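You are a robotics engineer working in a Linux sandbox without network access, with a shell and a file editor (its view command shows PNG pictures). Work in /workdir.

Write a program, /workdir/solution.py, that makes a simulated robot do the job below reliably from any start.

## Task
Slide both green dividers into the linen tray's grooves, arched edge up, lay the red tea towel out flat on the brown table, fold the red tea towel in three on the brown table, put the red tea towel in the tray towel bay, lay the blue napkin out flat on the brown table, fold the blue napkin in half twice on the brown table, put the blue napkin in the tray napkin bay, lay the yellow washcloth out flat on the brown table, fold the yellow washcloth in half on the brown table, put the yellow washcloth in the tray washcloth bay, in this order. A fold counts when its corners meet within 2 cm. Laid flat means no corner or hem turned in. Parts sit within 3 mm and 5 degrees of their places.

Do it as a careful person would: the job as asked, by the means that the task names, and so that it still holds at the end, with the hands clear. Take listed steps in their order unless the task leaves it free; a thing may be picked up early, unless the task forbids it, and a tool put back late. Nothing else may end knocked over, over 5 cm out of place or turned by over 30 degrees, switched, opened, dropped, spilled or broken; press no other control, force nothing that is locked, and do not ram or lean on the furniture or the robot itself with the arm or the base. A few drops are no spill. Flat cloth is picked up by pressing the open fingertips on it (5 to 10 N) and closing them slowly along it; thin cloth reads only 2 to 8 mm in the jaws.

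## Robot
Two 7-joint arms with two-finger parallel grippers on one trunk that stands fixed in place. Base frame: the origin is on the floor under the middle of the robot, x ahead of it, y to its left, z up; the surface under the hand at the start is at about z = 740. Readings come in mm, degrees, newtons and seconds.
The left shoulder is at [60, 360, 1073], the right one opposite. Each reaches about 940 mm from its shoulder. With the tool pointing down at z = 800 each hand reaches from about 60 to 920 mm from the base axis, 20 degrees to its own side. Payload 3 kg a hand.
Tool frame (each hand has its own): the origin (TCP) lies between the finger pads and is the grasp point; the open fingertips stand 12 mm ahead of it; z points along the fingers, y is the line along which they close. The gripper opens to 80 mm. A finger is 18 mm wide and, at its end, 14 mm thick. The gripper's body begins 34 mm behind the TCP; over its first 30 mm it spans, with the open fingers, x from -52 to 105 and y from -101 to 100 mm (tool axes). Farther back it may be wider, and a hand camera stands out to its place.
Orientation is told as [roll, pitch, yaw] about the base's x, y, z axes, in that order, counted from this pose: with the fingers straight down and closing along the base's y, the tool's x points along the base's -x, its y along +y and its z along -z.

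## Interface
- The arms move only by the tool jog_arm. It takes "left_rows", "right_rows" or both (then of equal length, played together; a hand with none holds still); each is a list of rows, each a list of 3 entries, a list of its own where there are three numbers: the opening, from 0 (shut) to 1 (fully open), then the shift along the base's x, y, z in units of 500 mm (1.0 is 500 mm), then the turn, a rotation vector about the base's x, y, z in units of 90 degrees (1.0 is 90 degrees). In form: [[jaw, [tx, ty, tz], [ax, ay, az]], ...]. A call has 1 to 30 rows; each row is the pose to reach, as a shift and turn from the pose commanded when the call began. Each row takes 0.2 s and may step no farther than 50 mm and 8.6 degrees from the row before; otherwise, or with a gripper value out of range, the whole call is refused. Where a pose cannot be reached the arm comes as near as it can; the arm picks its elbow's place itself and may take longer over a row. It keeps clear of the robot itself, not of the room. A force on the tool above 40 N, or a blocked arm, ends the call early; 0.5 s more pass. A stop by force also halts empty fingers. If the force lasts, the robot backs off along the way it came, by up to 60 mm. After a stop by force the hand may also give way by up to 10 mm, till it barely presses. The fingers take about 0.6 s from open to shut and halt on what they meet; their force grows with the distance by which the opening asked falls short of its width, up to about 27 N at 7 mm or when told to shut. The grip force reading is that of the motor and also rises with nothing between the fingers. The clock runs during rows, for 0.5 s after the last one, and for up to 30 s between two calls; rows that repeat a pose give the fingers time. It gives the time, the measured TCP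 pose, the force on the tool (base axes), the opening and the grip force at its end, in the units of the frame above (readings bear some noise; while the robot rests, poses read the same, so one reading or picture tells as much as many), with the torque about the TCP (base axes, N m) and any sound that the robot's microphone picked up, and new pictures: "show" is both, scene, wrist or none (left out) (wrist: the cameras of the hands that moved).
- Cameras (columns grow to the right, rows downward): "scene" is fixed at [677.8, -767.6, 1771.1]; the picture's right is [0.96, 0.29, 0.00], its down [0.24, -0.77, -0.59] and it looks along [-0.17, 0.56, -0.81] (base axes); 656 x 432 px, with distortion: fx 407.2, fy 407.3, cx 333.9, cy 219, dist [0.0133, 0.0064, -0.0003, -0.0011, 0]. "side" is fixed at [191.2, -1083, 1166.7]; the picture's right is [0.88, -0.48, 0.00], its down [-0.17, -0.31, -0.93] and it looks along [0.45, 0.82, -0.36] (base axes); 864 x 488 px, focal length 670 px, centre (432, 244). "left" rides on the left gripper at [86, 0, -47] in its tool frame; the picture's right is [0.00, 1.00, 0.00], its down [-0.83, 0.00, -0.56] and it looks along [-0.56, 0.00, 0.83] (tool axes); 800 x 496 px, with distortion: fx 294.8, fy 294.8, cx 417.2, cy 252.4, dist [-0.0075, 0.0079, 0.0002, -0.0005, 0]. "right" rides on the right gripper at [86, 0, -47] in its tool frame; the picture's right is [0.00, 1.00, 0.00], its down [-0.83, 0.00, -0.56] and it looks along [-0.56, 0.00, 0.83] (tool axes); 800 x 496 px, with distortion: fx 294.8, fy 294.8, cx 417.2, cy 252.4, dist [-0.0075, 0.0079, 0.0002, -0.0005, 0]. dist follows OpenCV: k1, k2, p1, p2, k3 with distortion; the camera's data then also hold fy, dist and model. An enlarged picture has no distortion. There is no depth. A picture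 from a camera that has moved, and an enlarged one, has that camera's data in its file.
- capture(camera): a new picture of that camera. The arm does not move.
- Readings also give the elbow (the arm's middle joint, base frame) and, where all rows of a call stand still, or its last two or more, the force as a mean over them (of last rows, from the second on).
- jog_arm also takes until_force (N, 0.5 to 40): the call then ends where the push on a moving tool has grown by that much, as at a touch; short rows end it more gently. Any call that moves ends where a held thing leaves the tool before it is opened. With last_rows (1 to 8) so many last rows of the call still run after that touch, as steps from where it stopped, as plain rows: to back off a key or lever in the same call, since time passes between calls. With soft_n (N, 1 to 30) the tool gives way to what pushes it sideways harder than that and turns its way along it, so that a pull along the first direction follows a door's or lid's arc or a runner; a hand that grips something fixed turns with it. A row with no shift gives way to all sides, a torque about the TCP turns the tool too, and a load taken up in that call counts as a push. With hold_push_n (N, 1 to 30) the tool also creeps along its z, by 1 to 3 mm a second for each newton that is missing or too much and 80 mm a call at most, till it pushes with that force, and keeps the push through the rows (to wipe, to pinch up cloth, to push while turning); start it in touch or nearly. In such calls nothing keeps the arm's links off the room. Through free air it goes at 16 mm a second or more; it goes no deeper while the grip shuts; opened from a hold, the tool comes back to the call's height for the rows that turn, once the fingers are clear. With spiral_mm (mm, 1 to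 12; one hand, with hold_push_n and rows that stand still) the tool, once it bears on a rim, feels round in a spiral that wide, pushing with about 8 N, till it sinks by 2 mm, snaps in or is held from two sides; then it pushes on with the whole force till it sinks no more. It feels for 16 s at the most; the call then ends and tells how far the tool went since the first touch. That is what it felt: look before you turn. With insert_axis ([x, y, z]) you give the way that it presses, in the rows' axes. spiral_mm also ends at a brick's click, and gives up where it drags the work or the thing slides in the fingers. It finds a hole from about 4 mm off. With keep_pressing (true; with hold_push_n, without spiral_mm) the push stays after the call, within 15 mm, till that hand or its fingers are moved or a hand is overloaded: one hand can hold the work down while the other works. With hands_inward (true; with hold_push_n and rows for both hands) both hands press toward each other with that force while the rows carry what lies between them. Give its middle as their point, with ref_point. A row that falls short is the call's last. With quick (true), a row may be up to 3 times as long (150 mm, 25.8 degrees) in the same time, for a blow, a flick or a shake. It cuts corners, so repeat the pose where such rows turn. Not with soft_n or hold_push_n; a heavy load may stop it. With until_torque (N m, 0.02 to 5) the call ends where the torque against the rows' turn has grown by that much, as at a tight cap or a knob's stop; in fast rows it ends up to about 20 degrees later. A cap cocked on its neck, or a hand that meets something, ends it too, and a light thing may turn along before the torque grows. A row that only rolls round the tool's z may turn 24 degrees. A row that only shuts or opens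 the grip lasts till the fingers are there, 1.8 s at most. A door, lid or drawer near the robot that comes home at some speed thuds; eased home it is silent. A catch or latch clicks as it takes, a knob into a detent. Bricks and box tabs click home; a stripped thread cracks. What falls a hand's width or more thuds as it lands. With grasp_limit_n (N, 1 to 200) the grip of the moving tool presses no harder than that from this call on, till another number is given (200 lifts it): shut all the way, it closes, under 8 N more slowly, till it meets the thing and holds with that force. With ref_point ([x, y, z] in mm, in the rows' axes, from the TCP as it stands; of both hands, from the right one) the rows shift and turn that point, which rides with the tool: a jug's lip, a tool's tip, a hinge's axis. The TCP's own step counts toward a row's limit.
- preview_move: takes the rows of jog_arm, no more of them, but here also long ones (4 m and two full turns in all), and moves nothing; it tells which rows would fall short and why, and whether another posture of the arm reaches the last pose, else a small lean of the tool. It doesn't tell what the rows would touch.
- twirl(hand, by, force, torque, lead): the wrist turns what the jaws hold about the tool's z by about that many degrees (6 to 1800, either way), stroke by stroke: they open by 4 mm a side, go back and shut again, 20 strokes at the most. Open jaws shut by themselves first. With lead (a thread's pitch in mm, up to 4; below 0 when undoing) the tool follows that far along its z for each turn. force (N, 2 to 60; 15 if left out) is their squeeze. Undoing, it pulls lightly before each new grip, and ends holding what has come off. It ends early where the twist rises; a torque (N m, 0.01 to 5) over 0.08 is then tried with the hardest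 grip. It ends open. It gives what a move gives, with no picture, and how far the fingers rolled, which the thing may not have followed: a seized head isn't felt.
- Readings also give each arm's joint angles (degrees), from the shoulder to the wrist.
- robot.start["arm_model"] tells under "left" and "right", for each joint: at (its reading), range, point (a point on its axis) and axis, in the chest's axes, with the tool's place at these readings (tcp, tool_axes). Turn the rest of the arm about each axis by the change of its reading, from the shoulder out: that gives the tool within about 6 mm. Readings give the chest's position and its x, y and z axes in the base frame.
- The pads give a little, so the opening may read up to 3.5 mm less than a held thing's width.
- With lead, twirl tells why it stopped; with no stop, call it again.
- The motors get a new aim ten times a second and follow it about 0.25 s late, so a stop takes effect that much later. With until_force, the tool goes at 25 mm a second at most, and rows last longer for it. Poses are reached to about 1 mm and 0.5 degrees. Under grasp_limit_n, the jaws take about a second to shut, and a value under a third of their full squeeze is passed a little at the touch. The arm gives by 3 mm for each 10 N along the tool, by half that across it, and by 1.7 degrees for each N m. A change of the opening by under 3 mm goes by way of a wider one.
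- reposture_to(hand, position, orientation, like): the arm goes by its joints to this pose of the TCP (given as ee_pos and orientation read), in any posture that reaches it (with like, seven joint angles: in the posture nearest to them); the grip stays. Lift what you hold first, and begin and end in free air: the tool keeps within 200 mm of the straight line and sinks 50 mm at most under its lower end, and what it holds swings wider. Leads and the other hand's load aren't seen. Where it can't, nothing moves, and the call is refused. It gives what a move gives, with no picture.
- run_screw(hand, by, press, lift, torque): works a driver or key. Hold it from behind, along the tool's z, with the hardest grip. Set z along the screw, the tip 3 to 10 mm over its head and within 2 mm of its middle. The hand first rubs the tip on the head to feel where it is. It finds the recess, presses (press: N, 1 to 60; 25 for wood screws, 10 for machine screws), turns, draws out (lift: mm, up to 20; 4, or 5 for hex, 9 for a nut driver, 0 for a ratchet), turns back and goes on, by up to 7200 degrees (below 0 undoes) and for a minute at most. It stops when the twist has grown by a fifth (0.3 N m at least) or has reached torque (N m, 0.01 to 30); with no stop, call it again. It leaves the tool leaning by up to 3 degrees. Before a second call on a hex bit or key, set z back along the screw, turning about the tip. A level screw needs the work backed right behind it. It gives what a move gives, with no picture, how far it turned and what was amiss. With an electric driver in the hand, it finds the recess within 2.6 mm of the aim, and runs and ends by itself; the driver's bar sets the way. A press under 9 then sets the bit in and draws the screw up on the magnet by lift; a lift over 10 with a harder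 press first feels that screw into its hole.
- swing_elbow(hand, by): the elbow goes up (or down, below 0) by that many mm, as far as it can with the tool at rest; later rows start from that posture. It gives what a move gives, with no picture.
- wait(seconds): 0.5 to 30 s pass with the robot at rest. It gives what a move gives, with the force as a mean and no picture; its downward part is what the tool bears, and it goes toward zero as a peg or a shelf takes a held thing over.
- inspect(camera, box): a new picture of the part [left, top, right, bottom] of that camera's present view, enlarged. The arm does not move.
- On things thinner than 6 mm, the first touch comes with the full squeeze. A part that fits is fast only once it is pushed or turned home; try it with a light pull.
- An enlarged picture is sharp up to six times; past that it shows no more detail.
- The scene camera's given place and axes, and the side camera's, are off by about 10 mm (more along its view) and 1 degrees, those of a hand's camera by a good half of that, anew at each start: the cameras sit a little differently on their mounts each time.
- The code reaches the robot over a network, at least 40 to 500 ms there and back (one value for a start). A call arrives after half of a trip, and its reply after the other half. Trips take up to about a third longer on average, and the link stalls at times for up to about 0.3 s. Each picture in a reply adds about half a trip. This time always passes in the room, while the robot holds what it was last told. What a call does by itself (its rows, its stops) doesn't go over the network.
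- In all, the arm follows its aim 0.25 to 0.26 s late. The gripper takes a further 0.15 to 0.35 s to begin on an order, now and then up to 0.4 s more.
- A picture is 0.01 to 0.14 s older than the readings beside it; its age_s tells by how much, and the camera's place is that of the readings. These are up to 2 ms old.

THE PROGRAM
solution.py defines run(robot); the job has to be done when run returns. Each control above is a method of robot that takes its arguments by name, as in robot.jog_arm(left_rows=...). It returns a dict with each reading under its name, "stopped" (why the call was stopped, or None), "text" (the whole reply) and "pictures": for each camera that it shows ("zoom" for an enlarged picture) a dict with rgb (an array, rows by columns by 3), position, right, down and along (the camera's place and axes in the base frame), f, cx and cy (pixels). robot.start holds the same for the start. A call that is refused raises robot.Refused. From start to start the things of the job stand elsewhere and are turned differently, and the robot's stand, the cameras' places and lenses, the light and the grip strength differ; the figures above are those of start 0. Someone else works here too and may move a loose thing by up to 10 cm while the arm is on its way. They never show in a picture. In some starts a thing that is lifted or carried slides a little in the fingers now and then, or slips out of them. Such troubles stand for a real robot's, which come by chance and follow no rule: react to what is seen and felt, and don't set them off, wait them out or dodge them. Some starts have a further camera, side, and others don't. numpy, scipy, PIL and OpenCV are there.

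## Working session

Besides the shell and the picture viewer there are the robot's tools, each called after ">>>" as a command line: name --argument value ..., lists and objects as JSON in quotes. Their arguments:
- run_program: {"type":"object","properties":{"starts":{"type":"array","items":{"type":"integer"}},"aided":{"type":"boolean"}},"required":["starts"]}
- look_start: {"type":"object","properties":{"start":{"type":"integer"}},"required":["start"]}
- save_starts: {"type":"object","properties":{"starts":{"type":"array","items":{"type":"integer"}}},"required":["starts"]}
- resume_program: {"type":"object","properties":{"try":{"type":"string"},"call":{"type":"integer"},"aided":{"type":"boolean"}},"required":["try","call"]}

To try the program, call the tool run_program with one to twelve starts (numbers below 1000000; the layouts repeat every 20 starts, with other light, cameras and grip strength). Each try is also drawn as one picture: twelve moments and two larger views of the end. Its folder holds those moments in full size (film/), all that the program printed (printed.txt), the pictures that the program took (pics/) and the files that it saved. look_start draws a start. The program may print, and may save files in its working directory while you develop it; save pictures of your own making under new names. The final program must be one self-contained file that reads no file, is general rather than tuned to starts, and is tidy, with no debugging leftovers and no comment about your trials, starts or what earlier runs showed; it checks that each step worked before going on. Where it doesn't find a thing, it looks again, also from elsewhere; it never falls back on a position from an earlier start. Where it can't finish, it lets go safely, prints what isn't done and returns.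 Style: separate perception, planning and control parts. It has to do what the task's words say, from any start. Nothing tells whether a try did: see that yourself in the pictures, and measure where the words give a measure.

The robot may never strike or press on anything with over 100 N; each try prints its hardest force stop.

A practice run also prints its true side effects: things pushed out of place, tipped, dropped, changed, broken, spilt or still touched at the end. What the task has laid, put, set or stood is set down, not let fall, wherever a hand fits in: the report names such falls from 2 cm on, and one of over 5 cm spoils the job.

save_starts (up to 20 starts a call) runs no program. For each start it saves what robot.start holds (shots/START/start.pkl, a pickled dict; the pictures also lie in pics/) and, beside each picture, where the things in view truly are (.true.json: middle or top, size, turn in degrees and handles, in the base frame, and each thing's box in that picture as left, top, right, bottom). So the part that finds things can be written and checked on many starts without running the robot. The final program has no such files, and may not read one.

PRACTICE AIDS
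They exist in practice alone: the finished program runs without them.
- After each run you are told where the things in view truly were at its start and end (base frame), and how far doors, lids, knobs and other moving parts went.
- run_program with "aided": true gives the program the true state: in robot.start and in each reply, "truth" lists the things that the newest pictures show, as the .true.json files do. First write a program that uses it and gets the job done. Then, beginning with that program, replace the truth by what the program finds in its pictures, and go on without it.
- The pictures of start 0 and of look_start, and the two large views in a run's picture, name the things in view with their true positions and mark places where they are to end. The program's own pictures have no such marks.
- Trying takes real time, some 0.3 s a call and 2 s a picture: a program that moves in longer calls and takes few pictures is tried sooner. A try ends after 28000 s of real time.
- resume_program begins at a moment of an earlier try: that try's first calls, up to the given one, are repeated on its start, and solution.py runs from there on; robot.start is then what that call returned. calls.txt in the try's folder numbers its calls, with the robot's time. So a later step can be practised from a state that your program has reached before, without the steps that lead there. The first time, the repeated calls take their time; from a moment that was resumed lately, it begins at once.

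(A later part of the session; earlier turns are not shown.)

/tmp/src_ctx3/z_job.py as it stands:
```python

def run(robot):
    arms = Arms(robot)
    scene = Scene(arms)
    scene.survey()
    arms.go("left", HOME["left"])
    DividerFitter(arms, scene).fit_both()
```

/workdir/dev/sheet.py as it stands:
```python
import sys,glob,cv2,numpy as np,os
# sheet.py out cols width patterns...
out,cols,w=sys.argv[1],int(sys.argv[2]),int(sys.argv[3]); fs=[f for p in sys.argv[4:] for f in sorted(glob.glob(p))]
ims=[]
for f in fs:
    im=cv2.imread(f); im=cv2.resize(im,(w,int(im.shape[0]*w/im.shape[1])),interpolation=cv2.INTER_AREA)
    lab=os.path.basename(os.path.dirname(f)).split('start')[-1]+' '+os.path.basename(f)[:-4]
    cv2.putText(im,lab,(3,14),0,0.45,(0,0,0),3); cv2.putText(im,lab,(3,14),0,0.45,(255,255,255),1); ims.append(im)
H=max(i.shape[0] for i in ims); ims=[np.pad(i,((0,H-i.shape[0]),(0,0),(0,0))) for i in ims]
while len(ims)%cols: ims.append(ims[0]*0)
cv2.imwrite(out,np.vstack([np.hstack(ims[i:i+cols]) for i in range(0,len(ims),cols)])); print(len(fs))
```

```bash
cd /workdir; cat src/f_cloth_plan.py
```

```text
# ======================================================================================
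# Planning: where to pinch a cloth
# ======================================================================================

# A pinch: where the inner pad stands on the cloth, and the way from the hem into the cloth.
Pinch = namedtuple("Pinch", "at inward")
# A way to open a cloth; for each pinch, the belief that it takes one of the cloth's corners.
Move = namedtuple("Move", "score kind pinches beliefs")
# What the last move left: where the pinched spots were let go, with those beliefs.
Laid = namedtuple("Laid", "kind spots beliefs")
BITE = HEM_NIP.bite


def diagonal(cloth):
    return math.hypot(cloth.length, cloth.width)


def coverage(outline, cloth):
    return outline.area / (cloth.length * cloth.width)


def footing(outline, pinch):
    """The share of the inner fingertip that would stand on the cloth."""
    grid = np.array(list(itertools.product((1, 6, 11), (-7, -3, 0, 3, 7))))
    return outline.covers(pinch.at + grid @ np.array([pinch.inward, left_of(pinch.inward)])).mean()


def tip_pinch(outline, tip, deeper=0):
    """A pinch that closes along the middle line of a tip."""
    for bite in BITE + deeper + np.arange(2, 50, 4):
        pinch = Pinch(tip.at + bite * tip.inward, tip.inward)
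        if footing(outline, pinch) > 0.9:
            break
    return pinch


def hem_pinch(outline, tip, sense, along, start=11, deeper=0):
    """A pinch across a hem that leaves a tip counter-clockwise (1) or clockwise (-1)."""
    for run, slant in sorted(itertools.product(range(start, start + 50, 4), (0, 25, 50)),
                             key=lambda option: option[0] + option[1] / 2):
        inward = toward(heading(along) + sense * (90 - slant))
        border = outline.points[(tip.index + sense * run) % len(outline.points)]
        pinch = Pinch(border + (BITE + deeper) * inward, inward)
        if footing(outline, pinch) > 0.85:
            break
    return pinch


def end_pinches(outline, a, b, deeper=0):
    """Pinches at both ends of the hem that runs counter-clockwise from one tip to another."""
    along = unit(b.at - a.at)
    return hem_pinch(outline, a, 1, along, deeper=deeper), hem_pinch(outline, b, -1, -along, deeper=deeper)


def middle_pinch(outline, a, b, deeper):
    """A pinch across the border, halfway between two neighbouring corners."""
    arc, inward = outline.arc(a.index, b.index), left_of(unit(b.at - a.at))
    middle = arc[abs((arc - (a.at + b.at) / 2) @ left_of(inward)) < 12]
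    return Pinch(middle.mean(0) + (BITE + deeper) * inward, inward)


def line_pinches(outline, frame, fold):
    """Pinches across both ends of a fold's line; the one that leads a slide stands on the spine there."""
    before, a, b, after = frame.corners
    first, last = a + fold.share * (before - a), b + fold.share * (after - b)
    along, offsets = unit(last - first), outline.points - first
    runs = offsets[abs(cross2(along, offsets)) < fold.nip.bite] @ along
    far = runs > size(last - first) / 2
    return [Pinch(first + run * along + fold.nip.bite * left_of(along), left_of(along))
            for run in (np.median(runs[~far]) + 13.5, np.median(runs[far]) - (10.5 if fold.nip.slide else 13.5))]


def heap_pinch(outline, inward, allowed=True):
    """A pinch near the middle of a heap, with both fingers on it if there is room."""
    depth = ndimage.distance_transform_edt(outline.mask) * allowed
    spots = outline.plan.xy[depth >= min(25, depth.max())]
    return Pinch(spots[np.argmin(np.linalg.norm(spots - outline.centre, axis=1))] + 15 * inward, inward)


def hunches(outline, laid):
    """For each tip, the belief that it is a corner which comes from how the cloth was laid down."""
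    beliefs = np.zeros(len(outline.tips))
    if laid and outline.tips:
        places = np.array([tip.at for tip in outline.tips])
        gaps = np.linalg.norm(places[:, None] - laid.spots, axis=2)
        # What hung lowest is a corner, and lies farthest from where the hands let go.
        hung = gaps[:, 0] if laid.kind == "trail" else -places[:, 0]
        beliefs[np.argmax(hung)] = 0.55
        for spot, belief, gap in zip(laid.spots, laid.beliefs, gaps.T):
            outermost = np.where(gap < 75, (places - spot) @ unit(spot - outline.centre), -99)
            if gap.min() < 75:
                beliefs[np.argmax(outermost)] = 0.8 * belief
    return beliefs


def hem_moves(outline, cloth, laid, deeper):
    """Spreads by two tips that one of the cloth's own hems seems to join."""
    nearly_flat = coverage(outline, cloth) > 0.8
    for (a, hunch_a), (b, hunch_b) in itertools.permutations(zip(outline.tips, hunches(outline, laid)), 2):
        arc, span, way = outline.arc(a.index, b.index), size(b.at - a.at), unit(b.at - a.at)
        if not 170 < span < 1.06 * cloth.length or len(arc) > 1.5 * span:
            continue
        beliefs = (max(a.trueness * bell(1 - a.arms[1] @ way, 0.1), hunch_a),
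                   max(b.trueness * bell(1 + b.arms[0] @ way, 0.1), hunch_b))
        straight = bell(np.quantile(abs(cross2(way, arc - a.at)), 0.75), 0.05 * span)
        sharp = min(1.0, (180 - max(a.angle, b.angle)) / 70)
        whole = max(bell(span / side - 0.99, 0.07) for side in (cloth.length, cloth.width))
        score = straight * sharp * (0.25 + 0.75 * max(beliefs)) * (0.3 + 0.3 * min(beliefs) + 0.4 * whole)
        if span > 1.15 * cloth.width:
            score *= 0 if nearly_flat else 0.6
        if laid and len(laid.spots) == 2 and all(min(size(tip.at - spot) for spot in laid.spots) < 75 for tip in (a, b)):
            score *= 0.7 if nearly_flat else 0
        handy = 1 - abs(way[0]) * (0.2 + np.clip(a.at[1] - 150, 0, 200) / 800)
        yield Move(score * handy, "hem", end_pinches(outline, a, b, deeper), beliefs)


def straight_run(outline, tip, sense):
    """How far the border keeps its direction from a tip on."""
    points = outline.points[(tip.index + sense * np.arange(160)) % len(outline.points)]
    return int(np.argmax(np.r_[abs(cross2(tip.arms[sense > 0], points - tip.at)) > 10, True]))


def slant_moves(outline, cloth, laid, deeper):
    """A spread by both ends of a drawn-out cloth; a square's off its diagonal, to part its corners."""
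    if not laid or laid.kind != "trail" or len(outline.tips) < 2:
        return
    ends = max(itertools.combinations(zip(outline.tips, hunches(outline, laid)), 2),
               key=lambda pair: size(pair[0][0].at - pair[1][0].at))
    (a, hunch_a), (b, hunch_b) = sorted(ends, key=lambda end: -end[0].angle if end[0].angle < 105 else 0)[::-1]
    if size(a.at - b.at) < 0.68 * diagonal(cloth):
        return
    second, belief = tip_pinch(outline, b, deeper), max(b.trueness, hunch_b)
    if cloth.length == cloth.width:
        sense = max((-1, 1), key=lambda s: straight_run(outline, b, s) * abs(cross2(unit(a.at - b.at), b.arms[s > 0])))
        start = int(np.clip(straight_run(outline, b, sense) - 20, 55, 110))
        second, belief = hem_pinch(outline, b, sense, b.arms[sense > 0], start, deeper), 0
    yield Move(0.33, "slant", (tip_pinch(outline, a, deeper), second), (max(a.trueness, hunch_a), belief))


def trail_moves(outline, cloth, laid, deeper):
    """Draws by one tip, best a corner that stands far out."""
    for tip, hunch in zip(outline.tips, hunches(outline, laid)):
        belief = max(tip.trueness, hunch)
        score = 0.08 + 0.07 * belief + 0.04 * size(tip.at - outline.centre) / 200
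        yield Move(score / (3 if coverage(outline, cloth) > 0.8 else 1), "trail",
                   (tip_pinch(outline, tip, deeper),), (belief,))


def heap_move(outline):
    return Move(0.02, "trail", (heap_pinch(outline, vec(1, 0)),), (0,))


def opening_moves(outline, cloth, laid, tried, deeper):
    """All ways to open a cloth further, the best first; what was tried on a like shape counts less."""
    def worth(move):
        middle = np.mean([pinch.at for pinch in move.pinches], axis=0)
        return move.score * 0.5 ** sum(
            kind == move.kind and size(spot - middle) < 35 and abs(area / outline.area - 1) < 0.12
            for kind, spot, area in tried)

    moves = [move for kind in (hem_moves, slant_moves, trail_moves) for move in kind(outline, cloth, laid, deeper)
             if move.score > 0.01 and all(footing(outline, pinch) > 0.6 for pinch in move.pinches)]
    return sorted([*moves, heap_move(outline)], key=worth, reverse=True)


# ======================================================================================
# Planning: the hands' poses and paths for cloth
# ======================================================================================

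# A hand's way to make a pinch: its yaw, its axes while it carries and its pose while it shuts.
Grip = namedtuple("Grip", "pinch yaw axes pose")


def tip_pose(xy, z, axes):
    """The tool pose that has the fingertips at this place."""
    return Pose(lifted(xy, z) - FINGERTIP * axes[:, 2], axes)


def tipped(way, angle):
    """The turn that leans a gripper's body toward a level direction."""
    return turn(lifted(left_of(way), 0), angle)


def leaning(hand, pose, most=50):
    """The pose with the fingers slanted from or toward the shoulder as far as reach demands."""
    axis = np.cross(lifted(pose.at - SHOULDER[hand], 0), UP) * np.sign(stretch(hand, pose) - ARM_LENGTH / 2)
    for angle in range(0, most + 1, 2):
        leant = Pose(pose.at, turn(axis, angle) @ pose.axes)
        if not cramped(hand, leant) and reach_margin(hand, leant) > 15:
            break
    return leant


def plan_grip(hand, pinch, z, outward=None, splay=0):
    """How a hand can make a pinch at height z, its camera and its splay outward if given; or None."""
    options = []
    for yaw, lean in itertools.product(heading(pinch.inward) + vec(90, -90), (0, 4, -4, 8, -8, 16, -16)):
        side = 0 if outward is None else toward(yaw) @ outward
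        axes = tipped(toward(yaw) * np.sign(side), splay) @ tool(yaw) if splay else tool(yaw)
        leant = turn(lifted(pinch.inward, 0), lean) @ axes
        pose = tip_pose(pinch.at, z + 7 * size(leant[:2, 2]), leant)
        if feasible(hand, pose) and reach_margin(hand, pose) > 14 and size(leant[:2, 2]) < 0.3 and (
                not splay or pose.axes[:2, 2] @ outward < -0.13):
            options.append((abs(lean) / 8 + abs(twist(hand, pose)) / 200 + 4 * side, Grip(pinch, yaw, axes, pose)))
    return min(options, key=lambda option: option[0])[1] if options else None


def plan_single(pinch, z):
    """The grip of the hand that reaches a pinch better, by that hand's name; or None."""
    grips = {hand: plan_grip(hand, pinch, z) for hand in HANDS}
    hand = max(filter(grips.get, HANDS), key=lambda hand: reach_margin(hand, grips[hand].pose), default=None)
    return hand and {hand: grips[hand]}


def body_extent(yaw, way):
    """How far an upright gripper's body reaches from its fingers in this direction."""
    ahead = toward(yaw) @ way
    return max(52 * ahead, -105 * ahead) + 101 * abs(cross2(toward(yaw), way))


def plan_pairs(pinches, z):
    """The ways to share two pinches between the hands, those that need the least swing first."""
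    options = []
    for left, right in (pinches, pinches[::-1]):
        way, span = unit(left.at - right.at), size(left.at - right.at)
        splay = 12 * (span < 150)
        grips = {"left": plan_grip("left", left, z, way, splay), "right": plan_grip("right", right, z, -way, splay)}
        if way[1] > -0.25 and all(grips.values()) and span + 2 * splay > 20 + (
                body_extent(grips["left"].yaw, -way) + body_extent(grips["right"].yaw, way)):
            options.append((-way[1], grips))
    return [grips for _, grips in sorted(options, key=lambda option: option[0])]


def middle_of(grips):
    return np.mean([grip.pinch.at for grip in grips.values()], axis=0)


def carried(grips, middle, z, swing=0.0, wider=0.0):
    """The hands' poses with the middle of their pinches at a place, swung about it and pulled wider.

    Hands that stand close together gain room near the robot by slanting alike, not each its own way.
    """
    rotation = turn(UP, swing)
    arms = {hand: rotation[:2, :2] @ (grip.pinch.at - middle_of(grips)) for hand, grip in grips.items()}
    close = 0 < max(map(size, arms.values())) < 80
    for slant in range(0, 34 if close else 1, 3):
        poses = {hand: tip_pose(middle + arm + unit(arm) * wider / 2, z, tipped(vec(1, 0), slant) @ rotation @ grips[hand].axes)
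                 for hand, arm in arms.items()}
        if not any(cramped(hand, pose) for hand, pose in poses.items()):
            break
    return {hand: leaning(hand, pose) for hand, pose in poses.items()}


def pair_steps(grips, middle, z, span, bearing=90.0):
    """Both hands' poses with their line, right to left, at this bearing."""
    swing = bearing - heading(grips["left"].pinch.at - grips["right"].pinch.at)
    return {hand: leaning(hand, tip_pose(middle + sign * span / 2 * toward(bearing), z, tool(grips[hand].yaw + swing)))
            for hand, sign in zip(HANDS, (1, -1))}


def in_step(*stages):
    """Paths for the hands from a list of poses that they are to pass together."""
    return {hand: [stage[hand] for stage in stages] for hand in stages[0]}


def drawing_path(edge, hang, level, end):
    """Places along x, with heights, that draw hanging cloth over the table's edge and on to an end.

    The fingertips first sink to a level beside the table, so that the hem trails and can't turn under.
    """
    beside = max(edge - 50, 212)
    return [(beside, hang + 30), (beside, level), (edge + 35, level),
            (min(edge + 10 + level, end - 20), 28), (end - 20, 28)]


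def touch_down(hang, start, end, low):
    """Runs, with heights, that set a hanging cloth down, its end first, and draw it out flat."""
    return [(start, hang + 20), (start, hang + 6), (start + 35, hang - 18), (end - min(30, hang / 4), 28), (end, low)]


def doubling_path(hem, hang, held):
    """Places along x, with heights, that take the held end of a drawn-out cloth back onto its hem."""
    arm = (hang - held) / 2
    return [(hem + held + arm * (1 + ahead), arm * height) for ahead, height in
            ((0.62, 0.6), (0.3, 0.88), (0, 1.02), (-0.33, 0.94), (-0.67, 0.72), (-0.95, 0.35), (-1.11, 0.09))]


def fold_route(scene, fold, frame):
    """Places and heights for the middle of the fingertips that lay a cloth down folded."""
    held, extent = fold.nip.bite, frame.sides[1::2].mean()
    hang, beside = max(fold.share, 1 - fold.share) * extent - held, scene.rest_y + 50 + frame.sides[2] / 2
    start, hem = scene.near_x + 100, max(scene.near_x + 45, 330)
    if fold.way[1]:
        end = scene.wall_y - 385
        return [(vec(scene.near_x + 255, y), height) for y, height in touch_down(hang, end - 1.3 * hang - 40, end, 9)]
    if fold.layers == 2:
        return [(vec(x, 0), height)
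                for x, height in (*drawing_path(scene.near_x, hang, hang - 42, hem + hang), (hem + hang, 11))]
    if fold.layers == 3:
        path = [*drawing_path(scene.near_x, hang, extent - hang - 2 * held + 15, hem + hang - 8), (hem + hang - 8, 16),
                *doubling_path(hem, hang, held)]
    else:
        path, beside = touch_down(hang, start, start + 1.3 * hang + 10, 10), max(beside, 150)
    return [(vec(x, beside), height) for x, height in path]


def swing_to(grips, way):
    """The least turn that makes the pinched side of a hanging cloth lead along a way."""
    swing = (heading(-way) - heading(sum(grip.pinch.inward for grip in grips.values())) + 180) % 360 - 180
    return swing if abs(swing) < 135 else swing - math.copysign(180, swing)


def closing_steps(nip, width):
    """For each row of a pinch from this width on, the opening that the tool is placed for and the one asked."""
    if nip.slide:
        steps = np.linspace(width, -8, math.ceil(width / 4) + 3)[1:]
        return [(placed, placed if placed > max(5, nip.shut + 3.2) else nip.shut) for placed in (*steps, -8)]
    widths = [*np.arange(width, max(7, nip.shut + 3.2), -max(5, width / 9)), nip.shut]
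    steps = [(after, asked) for before, after in zip(widths, widths[1:]) for asked in (before, after)]
    return [*steps, (nip.shut, nip.shut)]


def slid(grips, nip, opening):
    """The grips as far along their ridge as they have slid when the fingers have shut to this opening."""
    ridge = left_of(unit(sum(grip.pinch.inward for grip in grips.values())))
    shift = math.copysign(nip.slide * (nip.opening - opening), ridge.sum()) * ridge
    return {hand: grip._replace(pinch=Pinch(grip.pinch.at + shift, grip.pinch.inward),
                                pose=Pose(grip.pose.at + lifted(shift, 0), grip.pose.axes))
            for hand, grip in grips.items()}


def closing_pose(grip, nip, opening):
    """The tool's pose when the fingers have shut to this opening."""
    inward, opening = lifted(grip.pinch.inward, 0), max(opening, 3)
    slant = tipped(-grip.pinch.inward, math.degrees(math.asin(nip.step / (max(opening, 18) + 14))))
    pad = grip.pose.at + FINGERTIP * grip.pose.axes[:, 2] - inward * nip.drift * (nip.opening - opening)
    return tip_pose(pad - inward * opening / 2, pad[2] - (slant @ inward)[2] * opening / 2, slant @ grip.pose.axes)
```

```bash
cd /workdir; cat src/j_cloth.py src/k_linen.py src/z_job.py
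```

```text
# ======================================================================================
# Control: handling cloth
# ======================================================================================

ASIDE = {"left": Pose(vec(330, 470, 1120), tool(-90)), "right": Pose(vec(400, -380, 1050), tool(60))}


class ClothHands:
    """The elementary moves on cloth: look, pinch, let go, trail, spread, turn over and lay in."""

    TAUT, STROKE = 8.0, 45.0

    def __init__(self, arms, scene):
        self.arms, self.scene, self.z = arms, scene, scene.table_z
        self.places, self.misses = {}, 0

    # Looking.

    def outline_in(self, view, cloth, around):
        plan = Plan(view, around, 430, self.z + cloth.thick + 1)
        x, y = np.moveaxis(plan.xy, -1, 0)
        area = (x > self.scene.near_x + 3) & (x < self.scene.near_x + 690) & (y < self.scene.wall_y - 4)
        mask = cloth_mask(plan, cloth.colour, area & (y > self.scene.tray.middle[1] + TRAY_WIDTH / 2 + 12),
                          np.linalg.norm(plan.xy - self.scene.rest_at, axis=2) < 0.7 * REST_LENGTH)
        return None if mask is None else Outline(plan, mask)

    def view_of(self, spot, yaw=0):
        hand = "left" if spot[1] > -60 else "right"
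        target = lifted((spot[0], min(spot[1], self.scene.wall_y - 190)), self.z)
        pose = viewpoint(target + 110 * lifted(toward(yaw), 0), 500, yaw, 24)
        if not feasible(hand, pose):
            pose = overhead(hand, target, 500, yaw, 20)
        self.clear_for([hand])
        return self.arms.view_from(hand, pose, 0.95)

    def look(self, cloth):
        """The cloth's whole outline, from above where it was last seen or put, or else elsewhere."""
        near = self.scene.near_x
        spot, others = self.places[cloth], [vec(near + 200, 100), vec(near + 380, 380), vec(near + 250, -200)]
        for attempt in range(7):
            outline = self.outline_in(self.view_of(spot, -90 * (attempt % 3 == 2)), cloth, spot)
            if outline and not outline.cut_off:
                self.places[cloth] = outline.centre
                return outline
            spot = outline.box().mean(0) if outline else others[attempt % 3]
        raise Unfinished(f"the {cloth.name} was not found")

    def look_in_bay(self, cloth):
        """Measures the tray anew; the outline of the cloth if it lies in or on its bay, else None."""
        scene, index = self.scene, CLOTHS.index(cloth)
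        self.clear_for(["right"])
        view = scene.view_tray(lambda tray: tray.bay(index), 300, 0.72)
        plan = Plan(view, scene.tray.bay(index), 200, self.z + TRAY_FLOOR + cloth.folds[-1].layers * cloth.thick + 5)
        mask = bay_mask(plan, cloth.colour, (abs(scene.tray.local(plan.xy)) < (TRAY_LENGTH / 2 + 10, 165)).all(-1))
        return None if mask is None else Outline(plan, mask)

    # Holding.

    def clear_for(self, hands):
        """Sends an idle hand out of the way."""
        for hand in HANDS:
            if hand not in hands and not self.arms.fly(hand, ASIDE[hand]):
                self.arms.go(hand, ASIDE[hand])

    def hover(self, grips):
        """Brings the hands over their pinches, a little apart and the farther one first."""
        middle = np.mean([grip.pose.at for grip in grips.values()], axis=0)
        poses = {hand: leaning(hand, Pose(grip.pose.at + 45 * unit(grip.pose.at - middle) + 130 * UP, grip.pose.axes))
                 for hand, grip in sorted(grips.items(), key=lambda item: -item[1].pose.at[0])}
        for busy in (grips, ()):
            self.clear_for(busy)
            if all(self.arms.fly(hand, pose) for hand, pose in poses.items()):
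                return True
        return False

    def holding(self, cloth, hands):
        return all(0.25 * cloth.thick + 0.7 < self.arms.width(hand) < 17 for hand in hands)

    def pinch(self, cloth, grips, nip=HEM_NIP, layers=1, above=41):
        """Presses the fingertips down and shuts them slowly; the grips as they then stand, or None."""
        arms, width, heights = self.arms, nip.opening, dict.fromkeys(grips, layers * cloth.thick + 9)

        def stage(placed, asked, higher=0.0):
            return {hand: Step(*raised(closing_pose(grip, nip, placed), heights[hand] + higher), asked)
                    for hand, grip in slid(grips, nip, placed).items()}

        def press(steps):
            done = arms.move(in_step(*itertools.starmap(stage, steps)), hold_push_n=nip.press, insert_axis=[0, 0, -1])
            heights.update({hand: arms.aim[hand].at[2] - closing_pose(grip, nip, min(map(arms.width, grips))).at[2]
                            for hand, grip in grips.items()})
            return done

        if not arms.move(in_step(stage(width, width, above), stage(width, width)), step=36, hold=1):
            return self.let_go(grips)
        steps = [(width, width)] * (9 if nip.slide else 4)
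        for _ in range(6):
            if press(steps + closing_steps(nip, width)):
                break
            steps, width = [], min(map(arms.width, grips))
        if self.holding(cloth, grips):
            self.misses = 0
            return slid(grips, nip, closing_steps(nip, width)[-1][0])
        self.misses += 1
        if nip.drift:
            # Opening under pressure draws the ridge flat again.
            press([*closing_steps(nip, nip.opening)[::-1], *[(nip.opening, nip.opening)] * 3])
        return self.let_go(grips, opening=max(nip.opening, 34))

    def let_go(self, hands, stroke=(0, 0), opening=34):
        """Opens the fingers and rises; a stroke first brushes flat the hem that stood between them."""
        arms = self.arms
        arms.move({hand: [Step(opening=opening)] for hand in hands})
        beyond = {hand: Pose(arms.aim[hand].at + (*stroke, 0), arms.aim[hand].axes) for hand in hands}
        self.mark("open", hands)
        arms.move({hand: [leaning(hand, pose), leaning(hand, raised(pose, 25))] for hand, pose in beyond.items()}, step=14)
        arms.move({hand: [leaning(hand, raised(pose, 125))] for hand, pose in beyond.items()})

    def back_off(self, hands, way):
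        """Opens the fingers by drawing the outer one away along a way, and rises."""
        arms = self.arms
        arms.move({hand: [Step(arms.aim[hand].at + lifted(way, 0) * (width - arms.width(hand)) / 2, None, width)
                          for width in (12, 12, 20, 20, 28, 28, 40, 40, 40)] for hand in hands})
        self.mark("open", hands)
        arms.move({hand: [leaning(hand, raised(arms.aim[hand], 25))] for hand in hands}, step=14)
        arms.move({hand: [leaning(hand, raised(arms.aim[hand], 100))] for hand in hands})

    def carry(self, cloth, grips, stages, **options):
        """Takes pinched cloth through stages; if that fails, what is still held is put back."""
        arms = self.arms

        def held():
            return [arms.width(hand) > 0.7 for hand in grips]

        if all(held()) and arms.move(in_step(*stages), **options) and all(held()):
            return True
        self.places[cloth] = np.mean([arms.aim[hand].at[:2] for hand in grips], axis=0)
        if any(held()):
            start, high = middle_of(grips), self.z + 0.65 * diagonal(cloth)
            above = {hand: leaning(hand, raised(arms.aim[hand], max(high - arms.aim[hand].at[2], 0))) for hand in grips}
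            arms.move(in_step(above, carried(grips, start, high), carried(grips, start, self.z + 30)), step=40)
            self.places[cloth] = start
        self.let_go(grips)
        return False

    # Moves.

    def shift(self, cloth, grips, spot):
        """Lifts a heap of cloth and puts it down at a spot."""
        (hand, grip), = grips.items()
        if not (self.hover(grips) and self.pinch(cloth, grips)):
            return False
        yaw, high = -90 if hand == "left" else 60, self.z + 0.7 * diagonal(cloth)
        path = [tip_pose(grip.pinch.at, high, tool(grip.yaw)), tip_pose(spot, high, tool(yaw)),
                tip_pose(spot, self.z + 25, tool(yaw))]
        if not self.carry(cloth, grips, [{hand: leaning(hand, pose)} for pose in path]):
            return False
        self.places[cloth] = spot
        self.let_go(grips)
        return True

    def trail(self, cloth, grips):
        """Lets the cloth hang from one pinch and draws it out along the table's near side."""
        (hand, grip), = grips.items()
        if not self.pinch(cloth, grips):
            return None
        length, way = diagonal(cloth), vec(0, 1 if hand == "left" else -1)
        middle = self.places[cloth] = vec(self.scene.near_x + 135, 90)
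        end = middle + way * length / 2
        start = end - way * (length + 60)

        def at(xy, height, yaw=-135 * way[1]):
            return {hand: leaning(hand, tip_pose(xy, self.z + height, tool(yaw)))}

        if not (self.carry(cloth, grips, [at(grip.pinch.at, 0.7 * length, grip.yaw), at(start, length + 15)], hold=3)
                and self.carry(cloth, grips, [at(start + 60 * way, length - 35), at(end - 35 * way, 28), at(end, 9)],
                               step=36)):
            return None
        self.let_go(grips)
        return {hand: end}

    def spread_stages(self, cloth, grips):
        """The poses that lift a cloth by two pinches, the middle of its laying place and its length there."""
        scene, (left, right) = self.scene, (grips[hand].pinch.at for hand in HANDS)
        span, bearing = size(left - right) + self.TAUT, 90 + (heading(left - right) + 90) % 360 - 180
        drop = cloth.length if span < 1.15 * cloth.width else cloth.width
        breadth = max(span + 14, cloth.width)
        place = vec(max(scene.near_x + 55, 345) + drop / 2,
                    min(scene.rest_y + 50 + breadth / 2, scene.wall_y - 240 - breadth / 2))
        eased = np.clip(bearing, 55, 125)
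        swung = middle_of(grips) + abs(bearing - eased) / 70 * (vec(520, place[1]) - middle_of(grips))
        return [pair_steps(grips, middle_of(grips), self.z + 18, span, bearing),
                pair_steps(grips, swung, self.z + 90, span, eased),
                pair_steps(grips, swung, self.z + 0.6 * drop, span, (eased + 90) / 2),
                pair_steps(grips, vec(400, place[1]), self.z + drop + 10, span)], place, drop

    def can_spread(self, cloth, grips):
        down = {hand: grip.pose for hand, grip in grips.items()}
        return self.hover(grips) and self.arms.can_move(in_step(down, *self.spread_stages(cloth, grips)[0]))

    def spread(self, cloth, grips, slack):
        """Lifts the cloth by two pinches, pulls them taut and draws it onto the table over its edge."""
        arms, (lift, place, drop) = self.arms, self.spread_stages(cloth, grips)
        hang, span = drop - BITE, lift[-1]["left"].at[1] - lift[-1]["right"].at[1]
        if not (self.pinch(cloth, grips) and self.carry(cloth, grips, lift, step=42)):
            return None
        if slack:
            arms.move(in_step(pair_steps(grips, vec(400, place[1]), self.z + drop + 10, span + slack)),
                      step=5, until_force=3)
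            span = arms.pose("left").at[1] - arms.pose("right").at[1] - 2
        end = place[0] + drop / 2 - BITE
        lay = [pair_steps(grips, vec(x, place[1]), self.z + height, span) for x, height in
               (*drawing_path(self.scene.near_x, hang, hang - 48, end), (end, cloth.thick + 4))]
        if not self.carry(cloth, grips, lay, step=32):
            return None
        self.mark("laid", grips)
        self.places[cloth] = place
        self.let_go(grips, (self.STROKE, 0), 24)
        return {hand: pose.at[:2] for hand, pose in lay[-1].items()}

    def drape(self, cloth, grips, fold, route):
        """Folds a pinched cloth: lets it hang from the hands and lays it down along a route."""
        swing = swing_to(grips, vec(*fold.way))
        gathered = middle_of(grips) + fold.nip.drift * fold.nip.opening * vec(*fold.way)
        lift = [carried(grips, gathered, self.z + height, 0, self.TAUT) for height in (22, 0.85 * route[0][1])]
        over = [carried(grips, gathered + share * (route[0][0] - gathered), self.z + route[0][1], share * swing, self.TAUT)
                for share in (0.25, 0.5, 0.75, 1)]
        lay = [carried(grips, spot, self.z + height, swing, self.TAUT) for spot, height in route]
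        if not (self.carry(cloth, grips, lift, step=26) and self.carry(cloth, grips, over, step=26, hold=3)):
            return False
        self.mark("hang", grips)
        if not self.carry(cloth, grips, lay[1:], step=20):
            return False
        self.mark("laid", grips)
        way = unit(route[-1][0] - route[-2][0])
        self.places[cloth] = route[-1][0] - 50 * way
        self.let_go(grips, (fold.nip.bite + 6) * way, 24)
        return True

    def lay_in(self, cloth, grips, depth):
        """Lets a pinched stack hang and lays it in its bay; the end of a long one is drawn over the wall."""
        tray, start = self.scene.tray, middle_of(grips)
        inward = unit(sum(grip.pinch.inward for grip in grips.values()))
        axis, wall = (tray.across, -150) if cloth.lead[1] else (tray.along, -92)
        bay, way = tray.bay(CLOTHS.index(cloth)), axis * np.sign(axis @ cloth.lead)
        hang = depth - cloth.nip.bite
        end, clear = hang - depth / 2 + 3, DIVIDER_HEIGHT + hang + 40
        if depth > 200:
            rim = TRAY_RIM - TRAY_FLOOR
            over = [(wall - 25, clear)]
            down = [(wall - 25, rim + hang - 22), (wall + 35, rim + hang - 35), (end - 20, 40), (end, 16)]
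        else:
            first = max(wall + 8, -depth / 2 - 55)
            over = [(first + 40, clear), (first + 40, hang + 20), (first, hang + 14)]
            down = [(first, hang + 10), (first + 42, hang - 20), (end - 14, 30), (end, 14)]
        lift = [carried(grips, start + run * inward, self.z + height, 0, self.TAUT) for run, height in
                ((0, 24), (0.3 * hang, 0.7 * hang), (0.6 * hang, hang + 10), (0.6 * hang, TRAY_FLOOR + clear))]
        over, down = ([carried(grips, bay + run * way, self.z + TRAY_FLOOR + height, swing_to(grips, way), self.TAUT)
                       for run, height in path] for path in (over, down))
        if not self.carry(cloth, grips, lift, step=28):
            return False
        self.mark("hang", grips)
        if not (self.carry(cloth, grips, over, step=27, hold=2) and self.carry(cloth, grips, down, step=18)):
            return False
        self.mark("down", grips)
        if cloth.nip.drift:
            self.let_go(grips, min(cloth.nip.bite - 10, -wall - 40 - end) * way, 22)
        else:
            self.back_off(grips, way)
        return True

    def mark(self, what, hands):
        pass

# ======================================================================================
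# Control: one cloth from heap to bay
# ======================================================================================

class Linen:
    """Spreads, folds and stows the cloths, judging each move by a new look."""

    PATIENCE = 4200

    def __init__(self, arms, scene):
        self.arms, self.scene, self.z = arms, scene, scene.table_z
        self.hands = ClothHands(arms, scene)
        self.waiting = list(CLOTHS)
        for cloth in CLOTHS:
            outline = self.hands.outline_in(scene.first_views["left"], cloth, SURVEY_AT["left"])
            self.hands.places[cloth] = outline.centre if outline else SURVEY_AT["left"][:2]

    def make_room(self, cloth):
        """Moves the cloths that wait their turn to free spots along the wall."""
        scene, places = self.scene, self.hands.places
        for other in self.waiting:
            for _ in range(3):
                free = [spot for spot in (vec(scene.near_x + run, scene.wall_y - 135) for run in (430, 160))
                        if all(size(spot - places[one]) > 200 for one in self.waiting if one is not other)]
                if other is cloth or not free or places[other][1] > scene.wall_y - 185:
                    break
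                grip = plan_grip("left", heap_pinch(self.hands.look(other), vec(1, 0)), self.z)
                if grip:
                    self.hands.shift(other, {"left": grip}, free[0])

    def put_away(self, cloth):
        """Takes a cloth from heap to bay, beginning anew whenever a step has left it out of shape."""
        for attempt in range(12):
            outline = self.flatten(cloth, shake=attempt > 0)
            for fold in cloth.folds:
                outline = outline and self.fold(cloth, outline, fold)
            if outline and self.stow(cloth, outline):
                self.waiting.remove(cloth)
                return
        raise Unfinished(f"the {cloth.name} would not stay folded")

    def flatten(self, cloth, shake):
        """The outline of the cloth lying flat; to shake out old folds it is first drawn by its top layer."""
        laid, tried, leeway = None, [], 0
        for count in range(30):
            if self.arms.reading["t"] > self.PATIENCE:
                break
            self.make_room(cloth)
            outline = self.hands.look(cloth)
            moves = opening_moves(outline, cloth, laid, tried, 8 * (self.hands.misses % 3))
            if shake and not count:
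                moves.insert(0, heap_move(outline))
            elif is_flat(outline, cloth, leeway):
                return outline
            # Creases that outlast several spreads keep a corner or hem from lying quite straight.
            leeway = min(leeway + 1.5 * (coverage(outline, cloth) > 0.95), 6)
            laid = self.open_out(cloth, outline, moves, laid, tried)
        raise Unfinished(f"the {cloth.name} would not lie flat")

    def open_out(self, cloth, outline, moves, laid, tried):
        """Makes the best move that the arms can manage; tells how it left the cloth."""
        hands = self.hands
        for move in moves:
            if any(pinch.at[1] > self.scene.wall_y - 125 or (pinch.at - 50 * pinch.inward)[0] < self.scene.near_x
                   for pinch in move.pinches):
                continue
            if move.kind == "trail":
                grips = plan_single(move.pinches[0], self.z)
                if not (grips and hands.hover(grips)):
                    continue
                spots = hands.trail(cloth, grips)
            else:
                slack = 70 if move.kind == "slant" else 0 if coverage(outline, cloth) > 0.85 and min(move.beliefs) > 0.3 else 35
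                grips = next((grips for grips in plan_pairs(move.pinches, self.z)
                              if hands.can_spread(cloth, grips)), None)
                if not grips:
                    continue
                spots = hands.spread(cloth, grips, slack)
            tried.append((move.kind, np.mean([pinch.at for pinch in move.pinches], axis=0), outline.area))
            if not spots:
                return laid if hands.misses else None
            beliefs = [next(belief for pinch, belief in zip(move.pinches, move.beliefs) if pinch is grip.pinch)
                       for grip in grips.values()]
            return Laid(move.kind, np.array([spots[hand] for hand in grips]), beliefs)
        raise Unfinished(f"the {cloth.name} lies out of reach")

    def fold(self, cloth, outline, fold):
        """Makes a fold; the new outline, or None if the cloth has to be spread again."""
        sides = Frame(outline).sides
        for _ in range(3):
            self.make_fold(cloth, outline, fold)
            outline = self.hands.look(cloth)
            if is_folded(outline, fold):
                return outline
            if abs(Frame(outline).sides - sides).max() > 12 or Frame(outline).cut.max() > 12:
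                break
        return None

    def make_fold(self, cloth, outline, fold):
        frame = Frame(outline, fold.way)
        route = fold_route(self.scene, fold, frame)
        options = [grips for grips in plan_pairs(line_pinches(outline, frame, fold), self.z)
                   if not fold.way[1] or grips["left"].pinch.at[0] > grips["right"].pinch.at[0]]
        grips = next(filter(self.hands.hover, options), None)
        grips = grips and self.hands.pinch(cloth, grips, fold.nip, fold.layers // 2)
        return grips and self.hands.drape(cloth, grips, fold, route)

    def stow(self, cloth, outline):
        """Puts a folded cloth in its bay; False if it is back on the table and has to be spread again."""
        self.hands.look_in_bay(cloth)
        for _ in range(3):
            self.make_stow(cloth, outline)
            stowed = self.hands.look_in_bay(cloth)
            if stowed and is_folded(stowed, cloth.folds[-1]) and (
                    abs(self.scene.tray.local(stowed.points) - ((CLOTHS.index(cloth) - 1) * BAY_PITCH, 0)) < (97, 152)).all():
                return True
            if stowed:
                self.take_out(cloth, stowed)
                return False
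            outline = self.hands.look(cloth)
            if not is_folded(outline, cloth.folds[-1]):
                break
        return False

    def take_out(self, cloth, outline):
        """Lifts a cloth from its bay, where the hand's body fits between the dividers, onto the table."""
        for _ in range(4):
            tray = self.scene.tray
            outward = tray.along * (1 if cloth is CLOTHS[-1] else -1)
            offset = outline.plan.xy - tray.bay(CLOTHS.index(cloth))
            allowed = (abs(offset @ outward + 26) < 9) & (abs(offset @ tray.across) < 95)
            grip = (outline.mask & allowed).any() and plan_grip(
                "right", heap_pinch(outline, tray.across, allowed), self.z + TRAY_FLOOR, outward)
            if grip:
                self.hands.shift(cloth, {"right": grip}, vec(self.scene.near_x + 190, 100))
            outline = self.hands.look_in_bay(cloth)
            if not outline:
                return
        raise Unfinished(f"the {cloth.name} lies in the tray out of shape")

    def make_stow(self, cloth, outline):
        frame, deeper = Frame(outline, cloth.handle), cloth.nip.bite - BITE
        if frame.sides[2] > 200:
            options = plan_pairs(end_pinches(outline, *frame.tips[1:3], deeper), self.z)
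        else:
            grip = plan_grip("right", middle_pinch(outline, *frame.tips[1:3], deeper), self.z, vec(-1, -1))
            options = [{"right": grip}] if grip else []
        grips = next(filter(self.hands.hover, options), None)
        grips = grips and self.hands.pinch(cloth, grips, cloth.nip, cloth.folds[-1].layers)
        return grips and self.hands.lay_in(cloth, grips, frame.sides[1::2].mean())


# ======================================================================================
# The job
# ======================================================================================

def run(robot):
    arms, left_to_do = Arms(robot), ["fit the dividers", *(f"fold and stow the {cloth.name}" for cloth in CLOTHS)]
    try:
        scene = Scene(arms)
        scene.survey()
        arms.go("left", HOME["left"])
        DividerFitter(arms, scene).fit_both()
        left_to_do.pop(0)
        linen = Linen(arms, scene)
        for cloth in CLOTHS:
            linen.put_away(cloth)
            left_to_do.pop(0)
    except (Unfinished, robot.Refused) as trouble:
        print(f"Stopped: {trouble}. Not done: {'; '.join(left_to_do)}.")
```

```bash
cd /workdir; python3 dev/sheet.py v/a.png 4 460 'runs/029*/b[0-9]*.jpg'; python3 dev/sheet.py v/b.png 3 620 'runs/029*/c[0-9]*_F_r.jpg'
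```

```text
8
9
```

View /workdir/v/a.png

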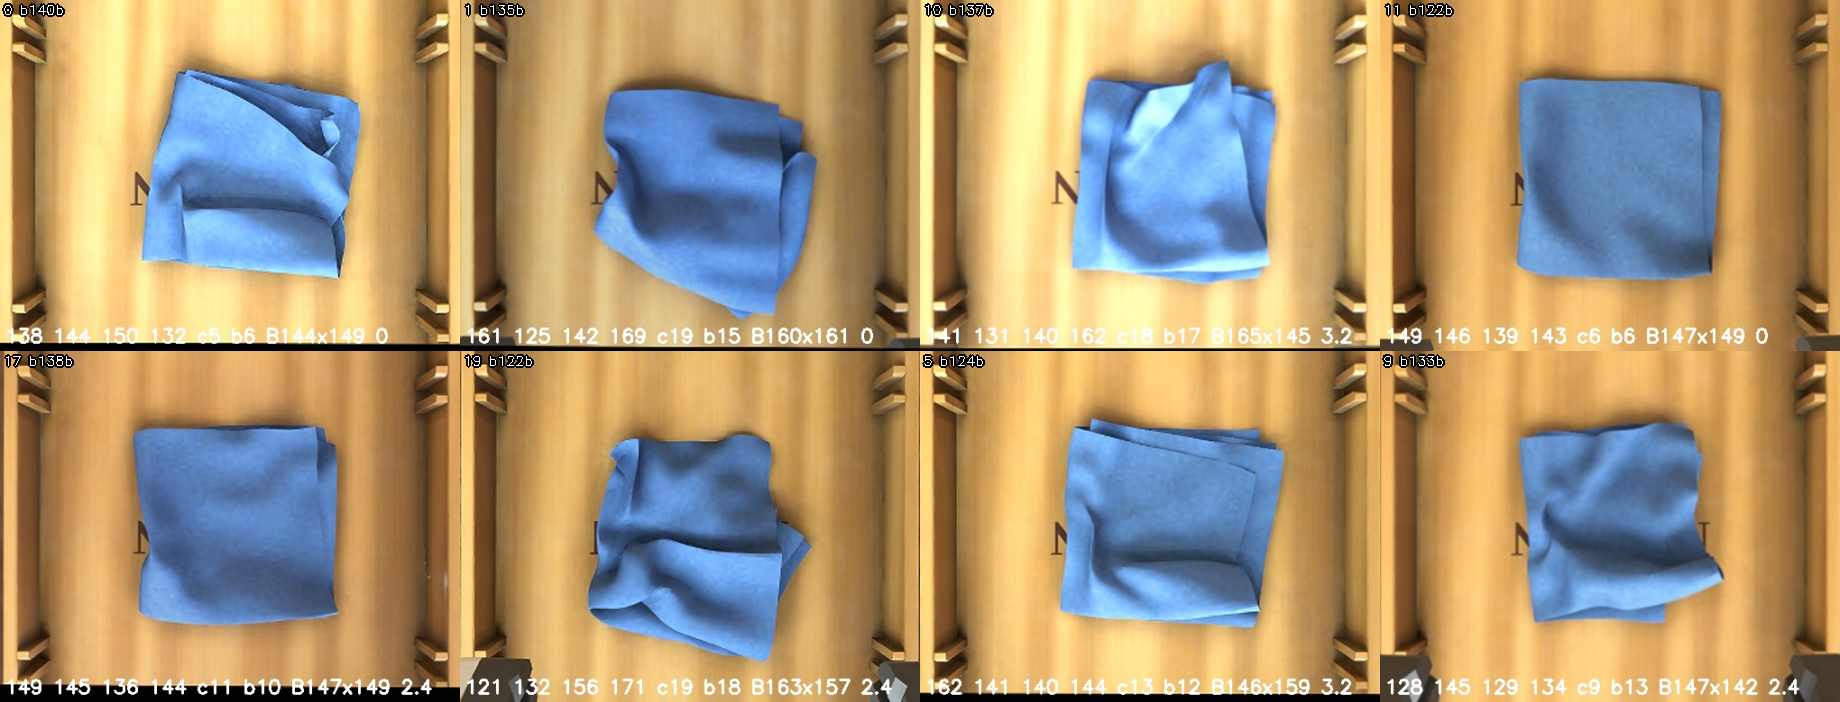

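View /workdir/v/b.png

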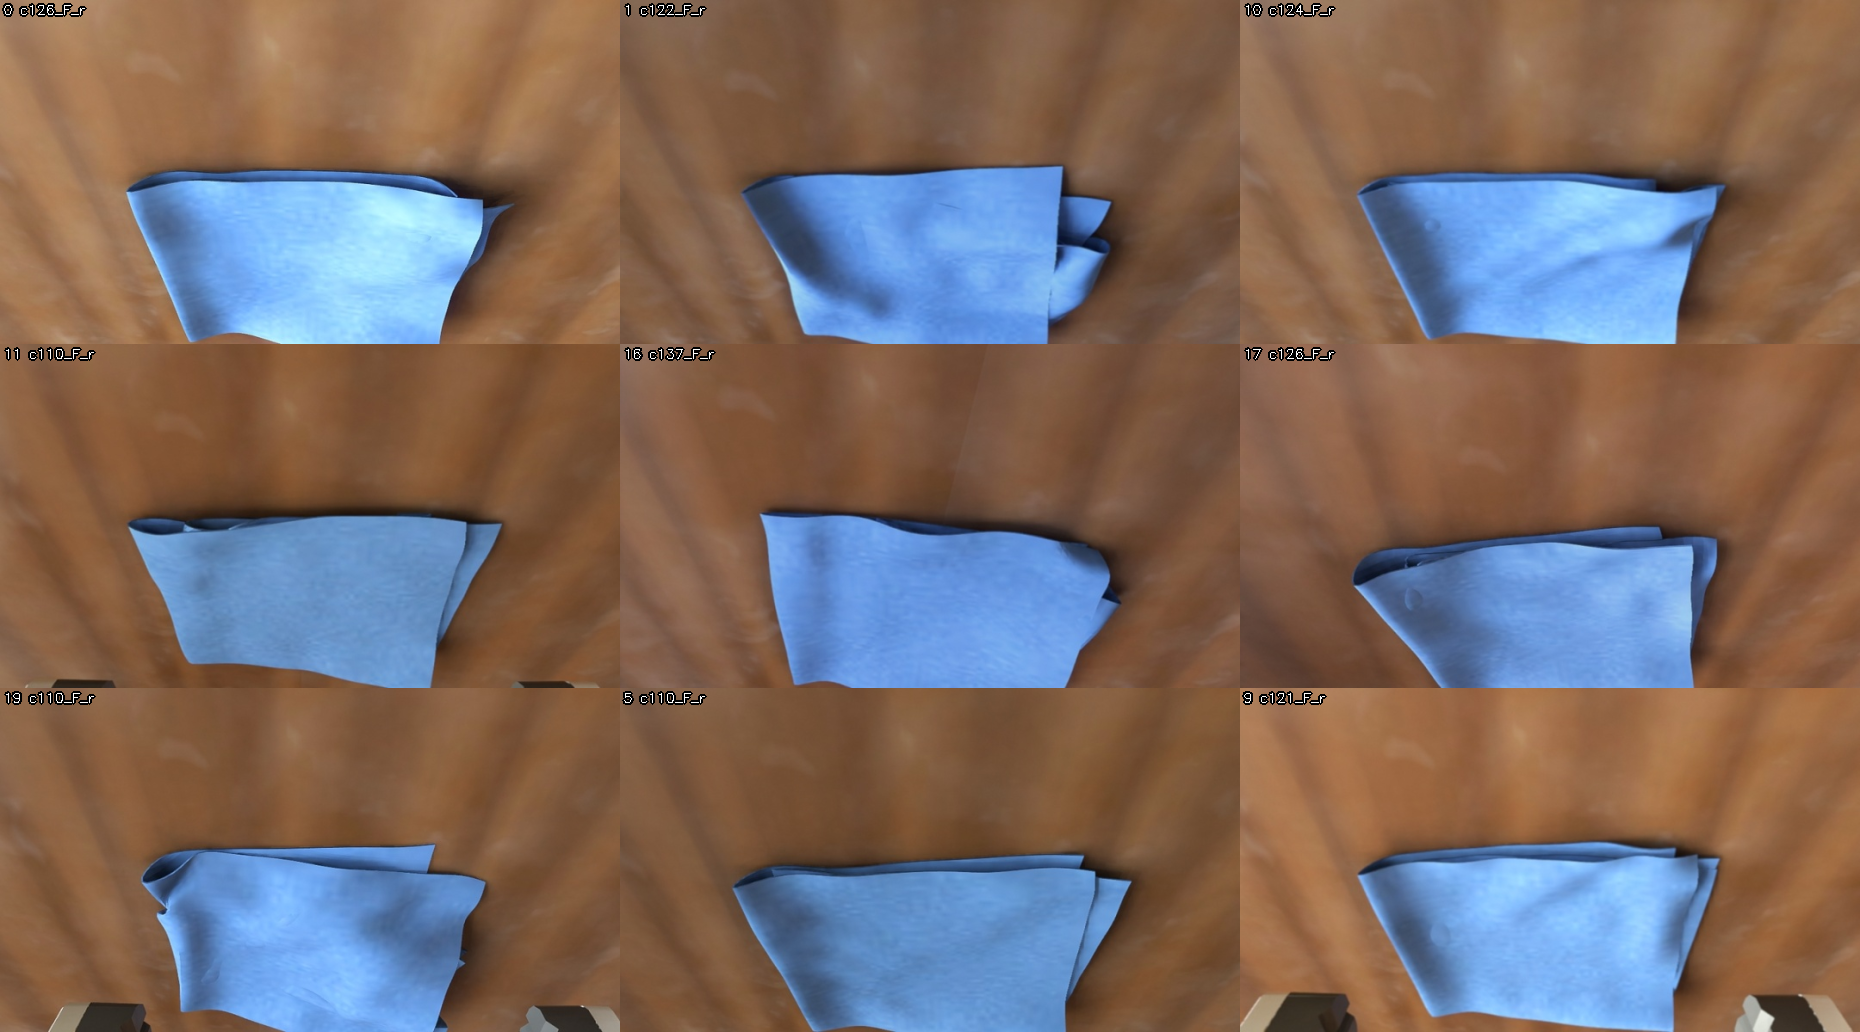

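```bash
cd /workdir; F=""; for s in 0 5 9 10 11 17; do F="$F $(ls runs/029_start$s/f*layhang_r.jpg runs/029_start$s/f*laydown_r.jpg runs/029_start$s/f*bacopen_r.jpg)"; done; python3 dev/sheet.py v/a.png 3 600 $F; cat dev/xc.py; ls runs/029_start0/film runs/029_start0/pics | head -40
```

```text
18
def wide(arms,hands,tag,box=(167,168,667,478),px=(600,372)):
    for h in hands:
        p=SPY[0].r.inspect(camera=h,box=list(box))['pictures']['zoom']
        cv2.imwrite(f'f{SPY[0].n:03d}_{tag}_{h[0]}.jpg',cv2.resize(p['rgb'][:,:,::-1],px,interpolation=cv2.INTER_AREA))
def near(arms,hands,tag): wide(arms,hands,tag,(247,200,587,410))
def peek(arms,h,pose,tag):
    if feasible(h,pose) and arms.fly(h,pose):
        arms.go(h,pose,80,hold=1); p=arms.picture(h,[237,140,597,340])
        cv2.imwrite(f'c{SPY[0].n:03d}_{tag}_{h[0]}.jpg',cv2.resize(p['rgb'][:,:,::-1],(720,400),interpolation=cv2.INTER_AREA))
        pickle.dump(({k:v for k,v in p.items() if k!='rgb'},p['rgb'].shape,arms.mount[h]),open(f'c{SPY[0].n:03d}_{tag}_{h[0]}.pkl','wb'))
    else: log('NOTE nopeek',tag,h)
def close_look(arms,o,tag,hands=HANDS):
    lo,hi=o.points[:,1].min(),o.points[:,1].max()
    P={'left':viewpoint(vec(o.centre[0],hi-15,742),150,-90,-12),'right':viewpoint(vec(o.centre[0],lo+15,742),150,90,-12)}
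    if P['left'].at[1]>480: P['left']=viewpoint(vec(o.centre[0],hi-15,742),170,-90,5)
    for h in hands: peek(arms,h,P[h],tag)
def desc(o):
    f=Frame(o); b=o.box(); s=[b[1]-b[0],b[2]-b[1]]; s.sort(key=lambda v:-abs(unit(v)[0]))
    return ' '.join('%d'%s for s in f.sides)+' c%d b%d'%(f.cut.max(),f.bulge)+' B%.0fx%.0f'%(size(s[0]),size(s[1]))
def instrument(L,limit):
    arms,H=L.arms,L.hands; Linen.PATIENCE=limit
    def mark(what,hands):
        who=sys._getframe(1).f_code.co_name
        if who in('lay_in','back_off') or who=='drape' and LAST.get('two'):
            wide(arms,list(hands),who[:3]+what); log('NOTE',who,what,[arms.width(h) for h in hands])
    H.mark=mark
    LAST['athold']=lambda hands: LAST.get('two') and near(arms,list(hands),'shut')
    def bay(o,s,c):
        log('NOTE BAY',c.colour,o and desc(o),s.scene.tray.middle,round(s.scene.tray.angle,1))
        if o:
            im=o.plan.rgb[:,:,::-1].copy(); truth(c,'bay'); pickle.dump((cv2.imencode('.png',im)[1],o.plan.origin,s.scene.tray.middle,s.scene.tray.angle),open(f'bay{SPY[0].n:03d}{c.colour[0]}.pkl','wb'))
            im=cv2.resize(im[70:330,30:370],None,fx=1.5,fy=1.5,interpolation=cv2.INTER_CUBIC); cv2.putText(im,desc(o)+' '+LAST.get('var',''),(5,380),0,.7,(255,255,255),2); cv2.imwrite(f'b{SPY[0].n:03d}{c.colour[0]}.jpg',im)
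    wrap(ClothHands,'look_in_bay',bay)
    def folded(r,s,c,o,f): LAST['tag']='F%d'%f.layers
    wrap(Linen,'make_fold',folded)
    wrap(Linen,'fold',lambda r,s,c,o,f: log('NOTE FOLD',c.colour,f.layers,bool(r),desc(LAST['o']),'t=%d'%arms.reading['t']))
    wrap(Linen,'flatten',lambda r,s,c,**k: log('NOTE FLAT',c.colour,desc(r),'t=%d'%arms.reading['t']))
runs/029_start0/film:
00_0s.png
01_26s.png
02_51s.png
03_72s.png
04_90s.png
05_111s.png
06_152s.png
07_184s.png
08_217s.png
09_262s.png
10_332s.png
11_384s.png

runs/029_start0/pics:
000_left.json
000_left.png
000_right.json
000_right.png
000_scene.json
000_scene.png
000_side.json
000_side.png
001_left.json
001_left.png
001_right.json
001_right.png
002_left.json
002_left.png
002_right.json
002_right.png
003_left.json
003_left.png
003_right.json
003_right.png
005_left.json
005_left.png
005_right.json
005_right.png
006_left.json
```

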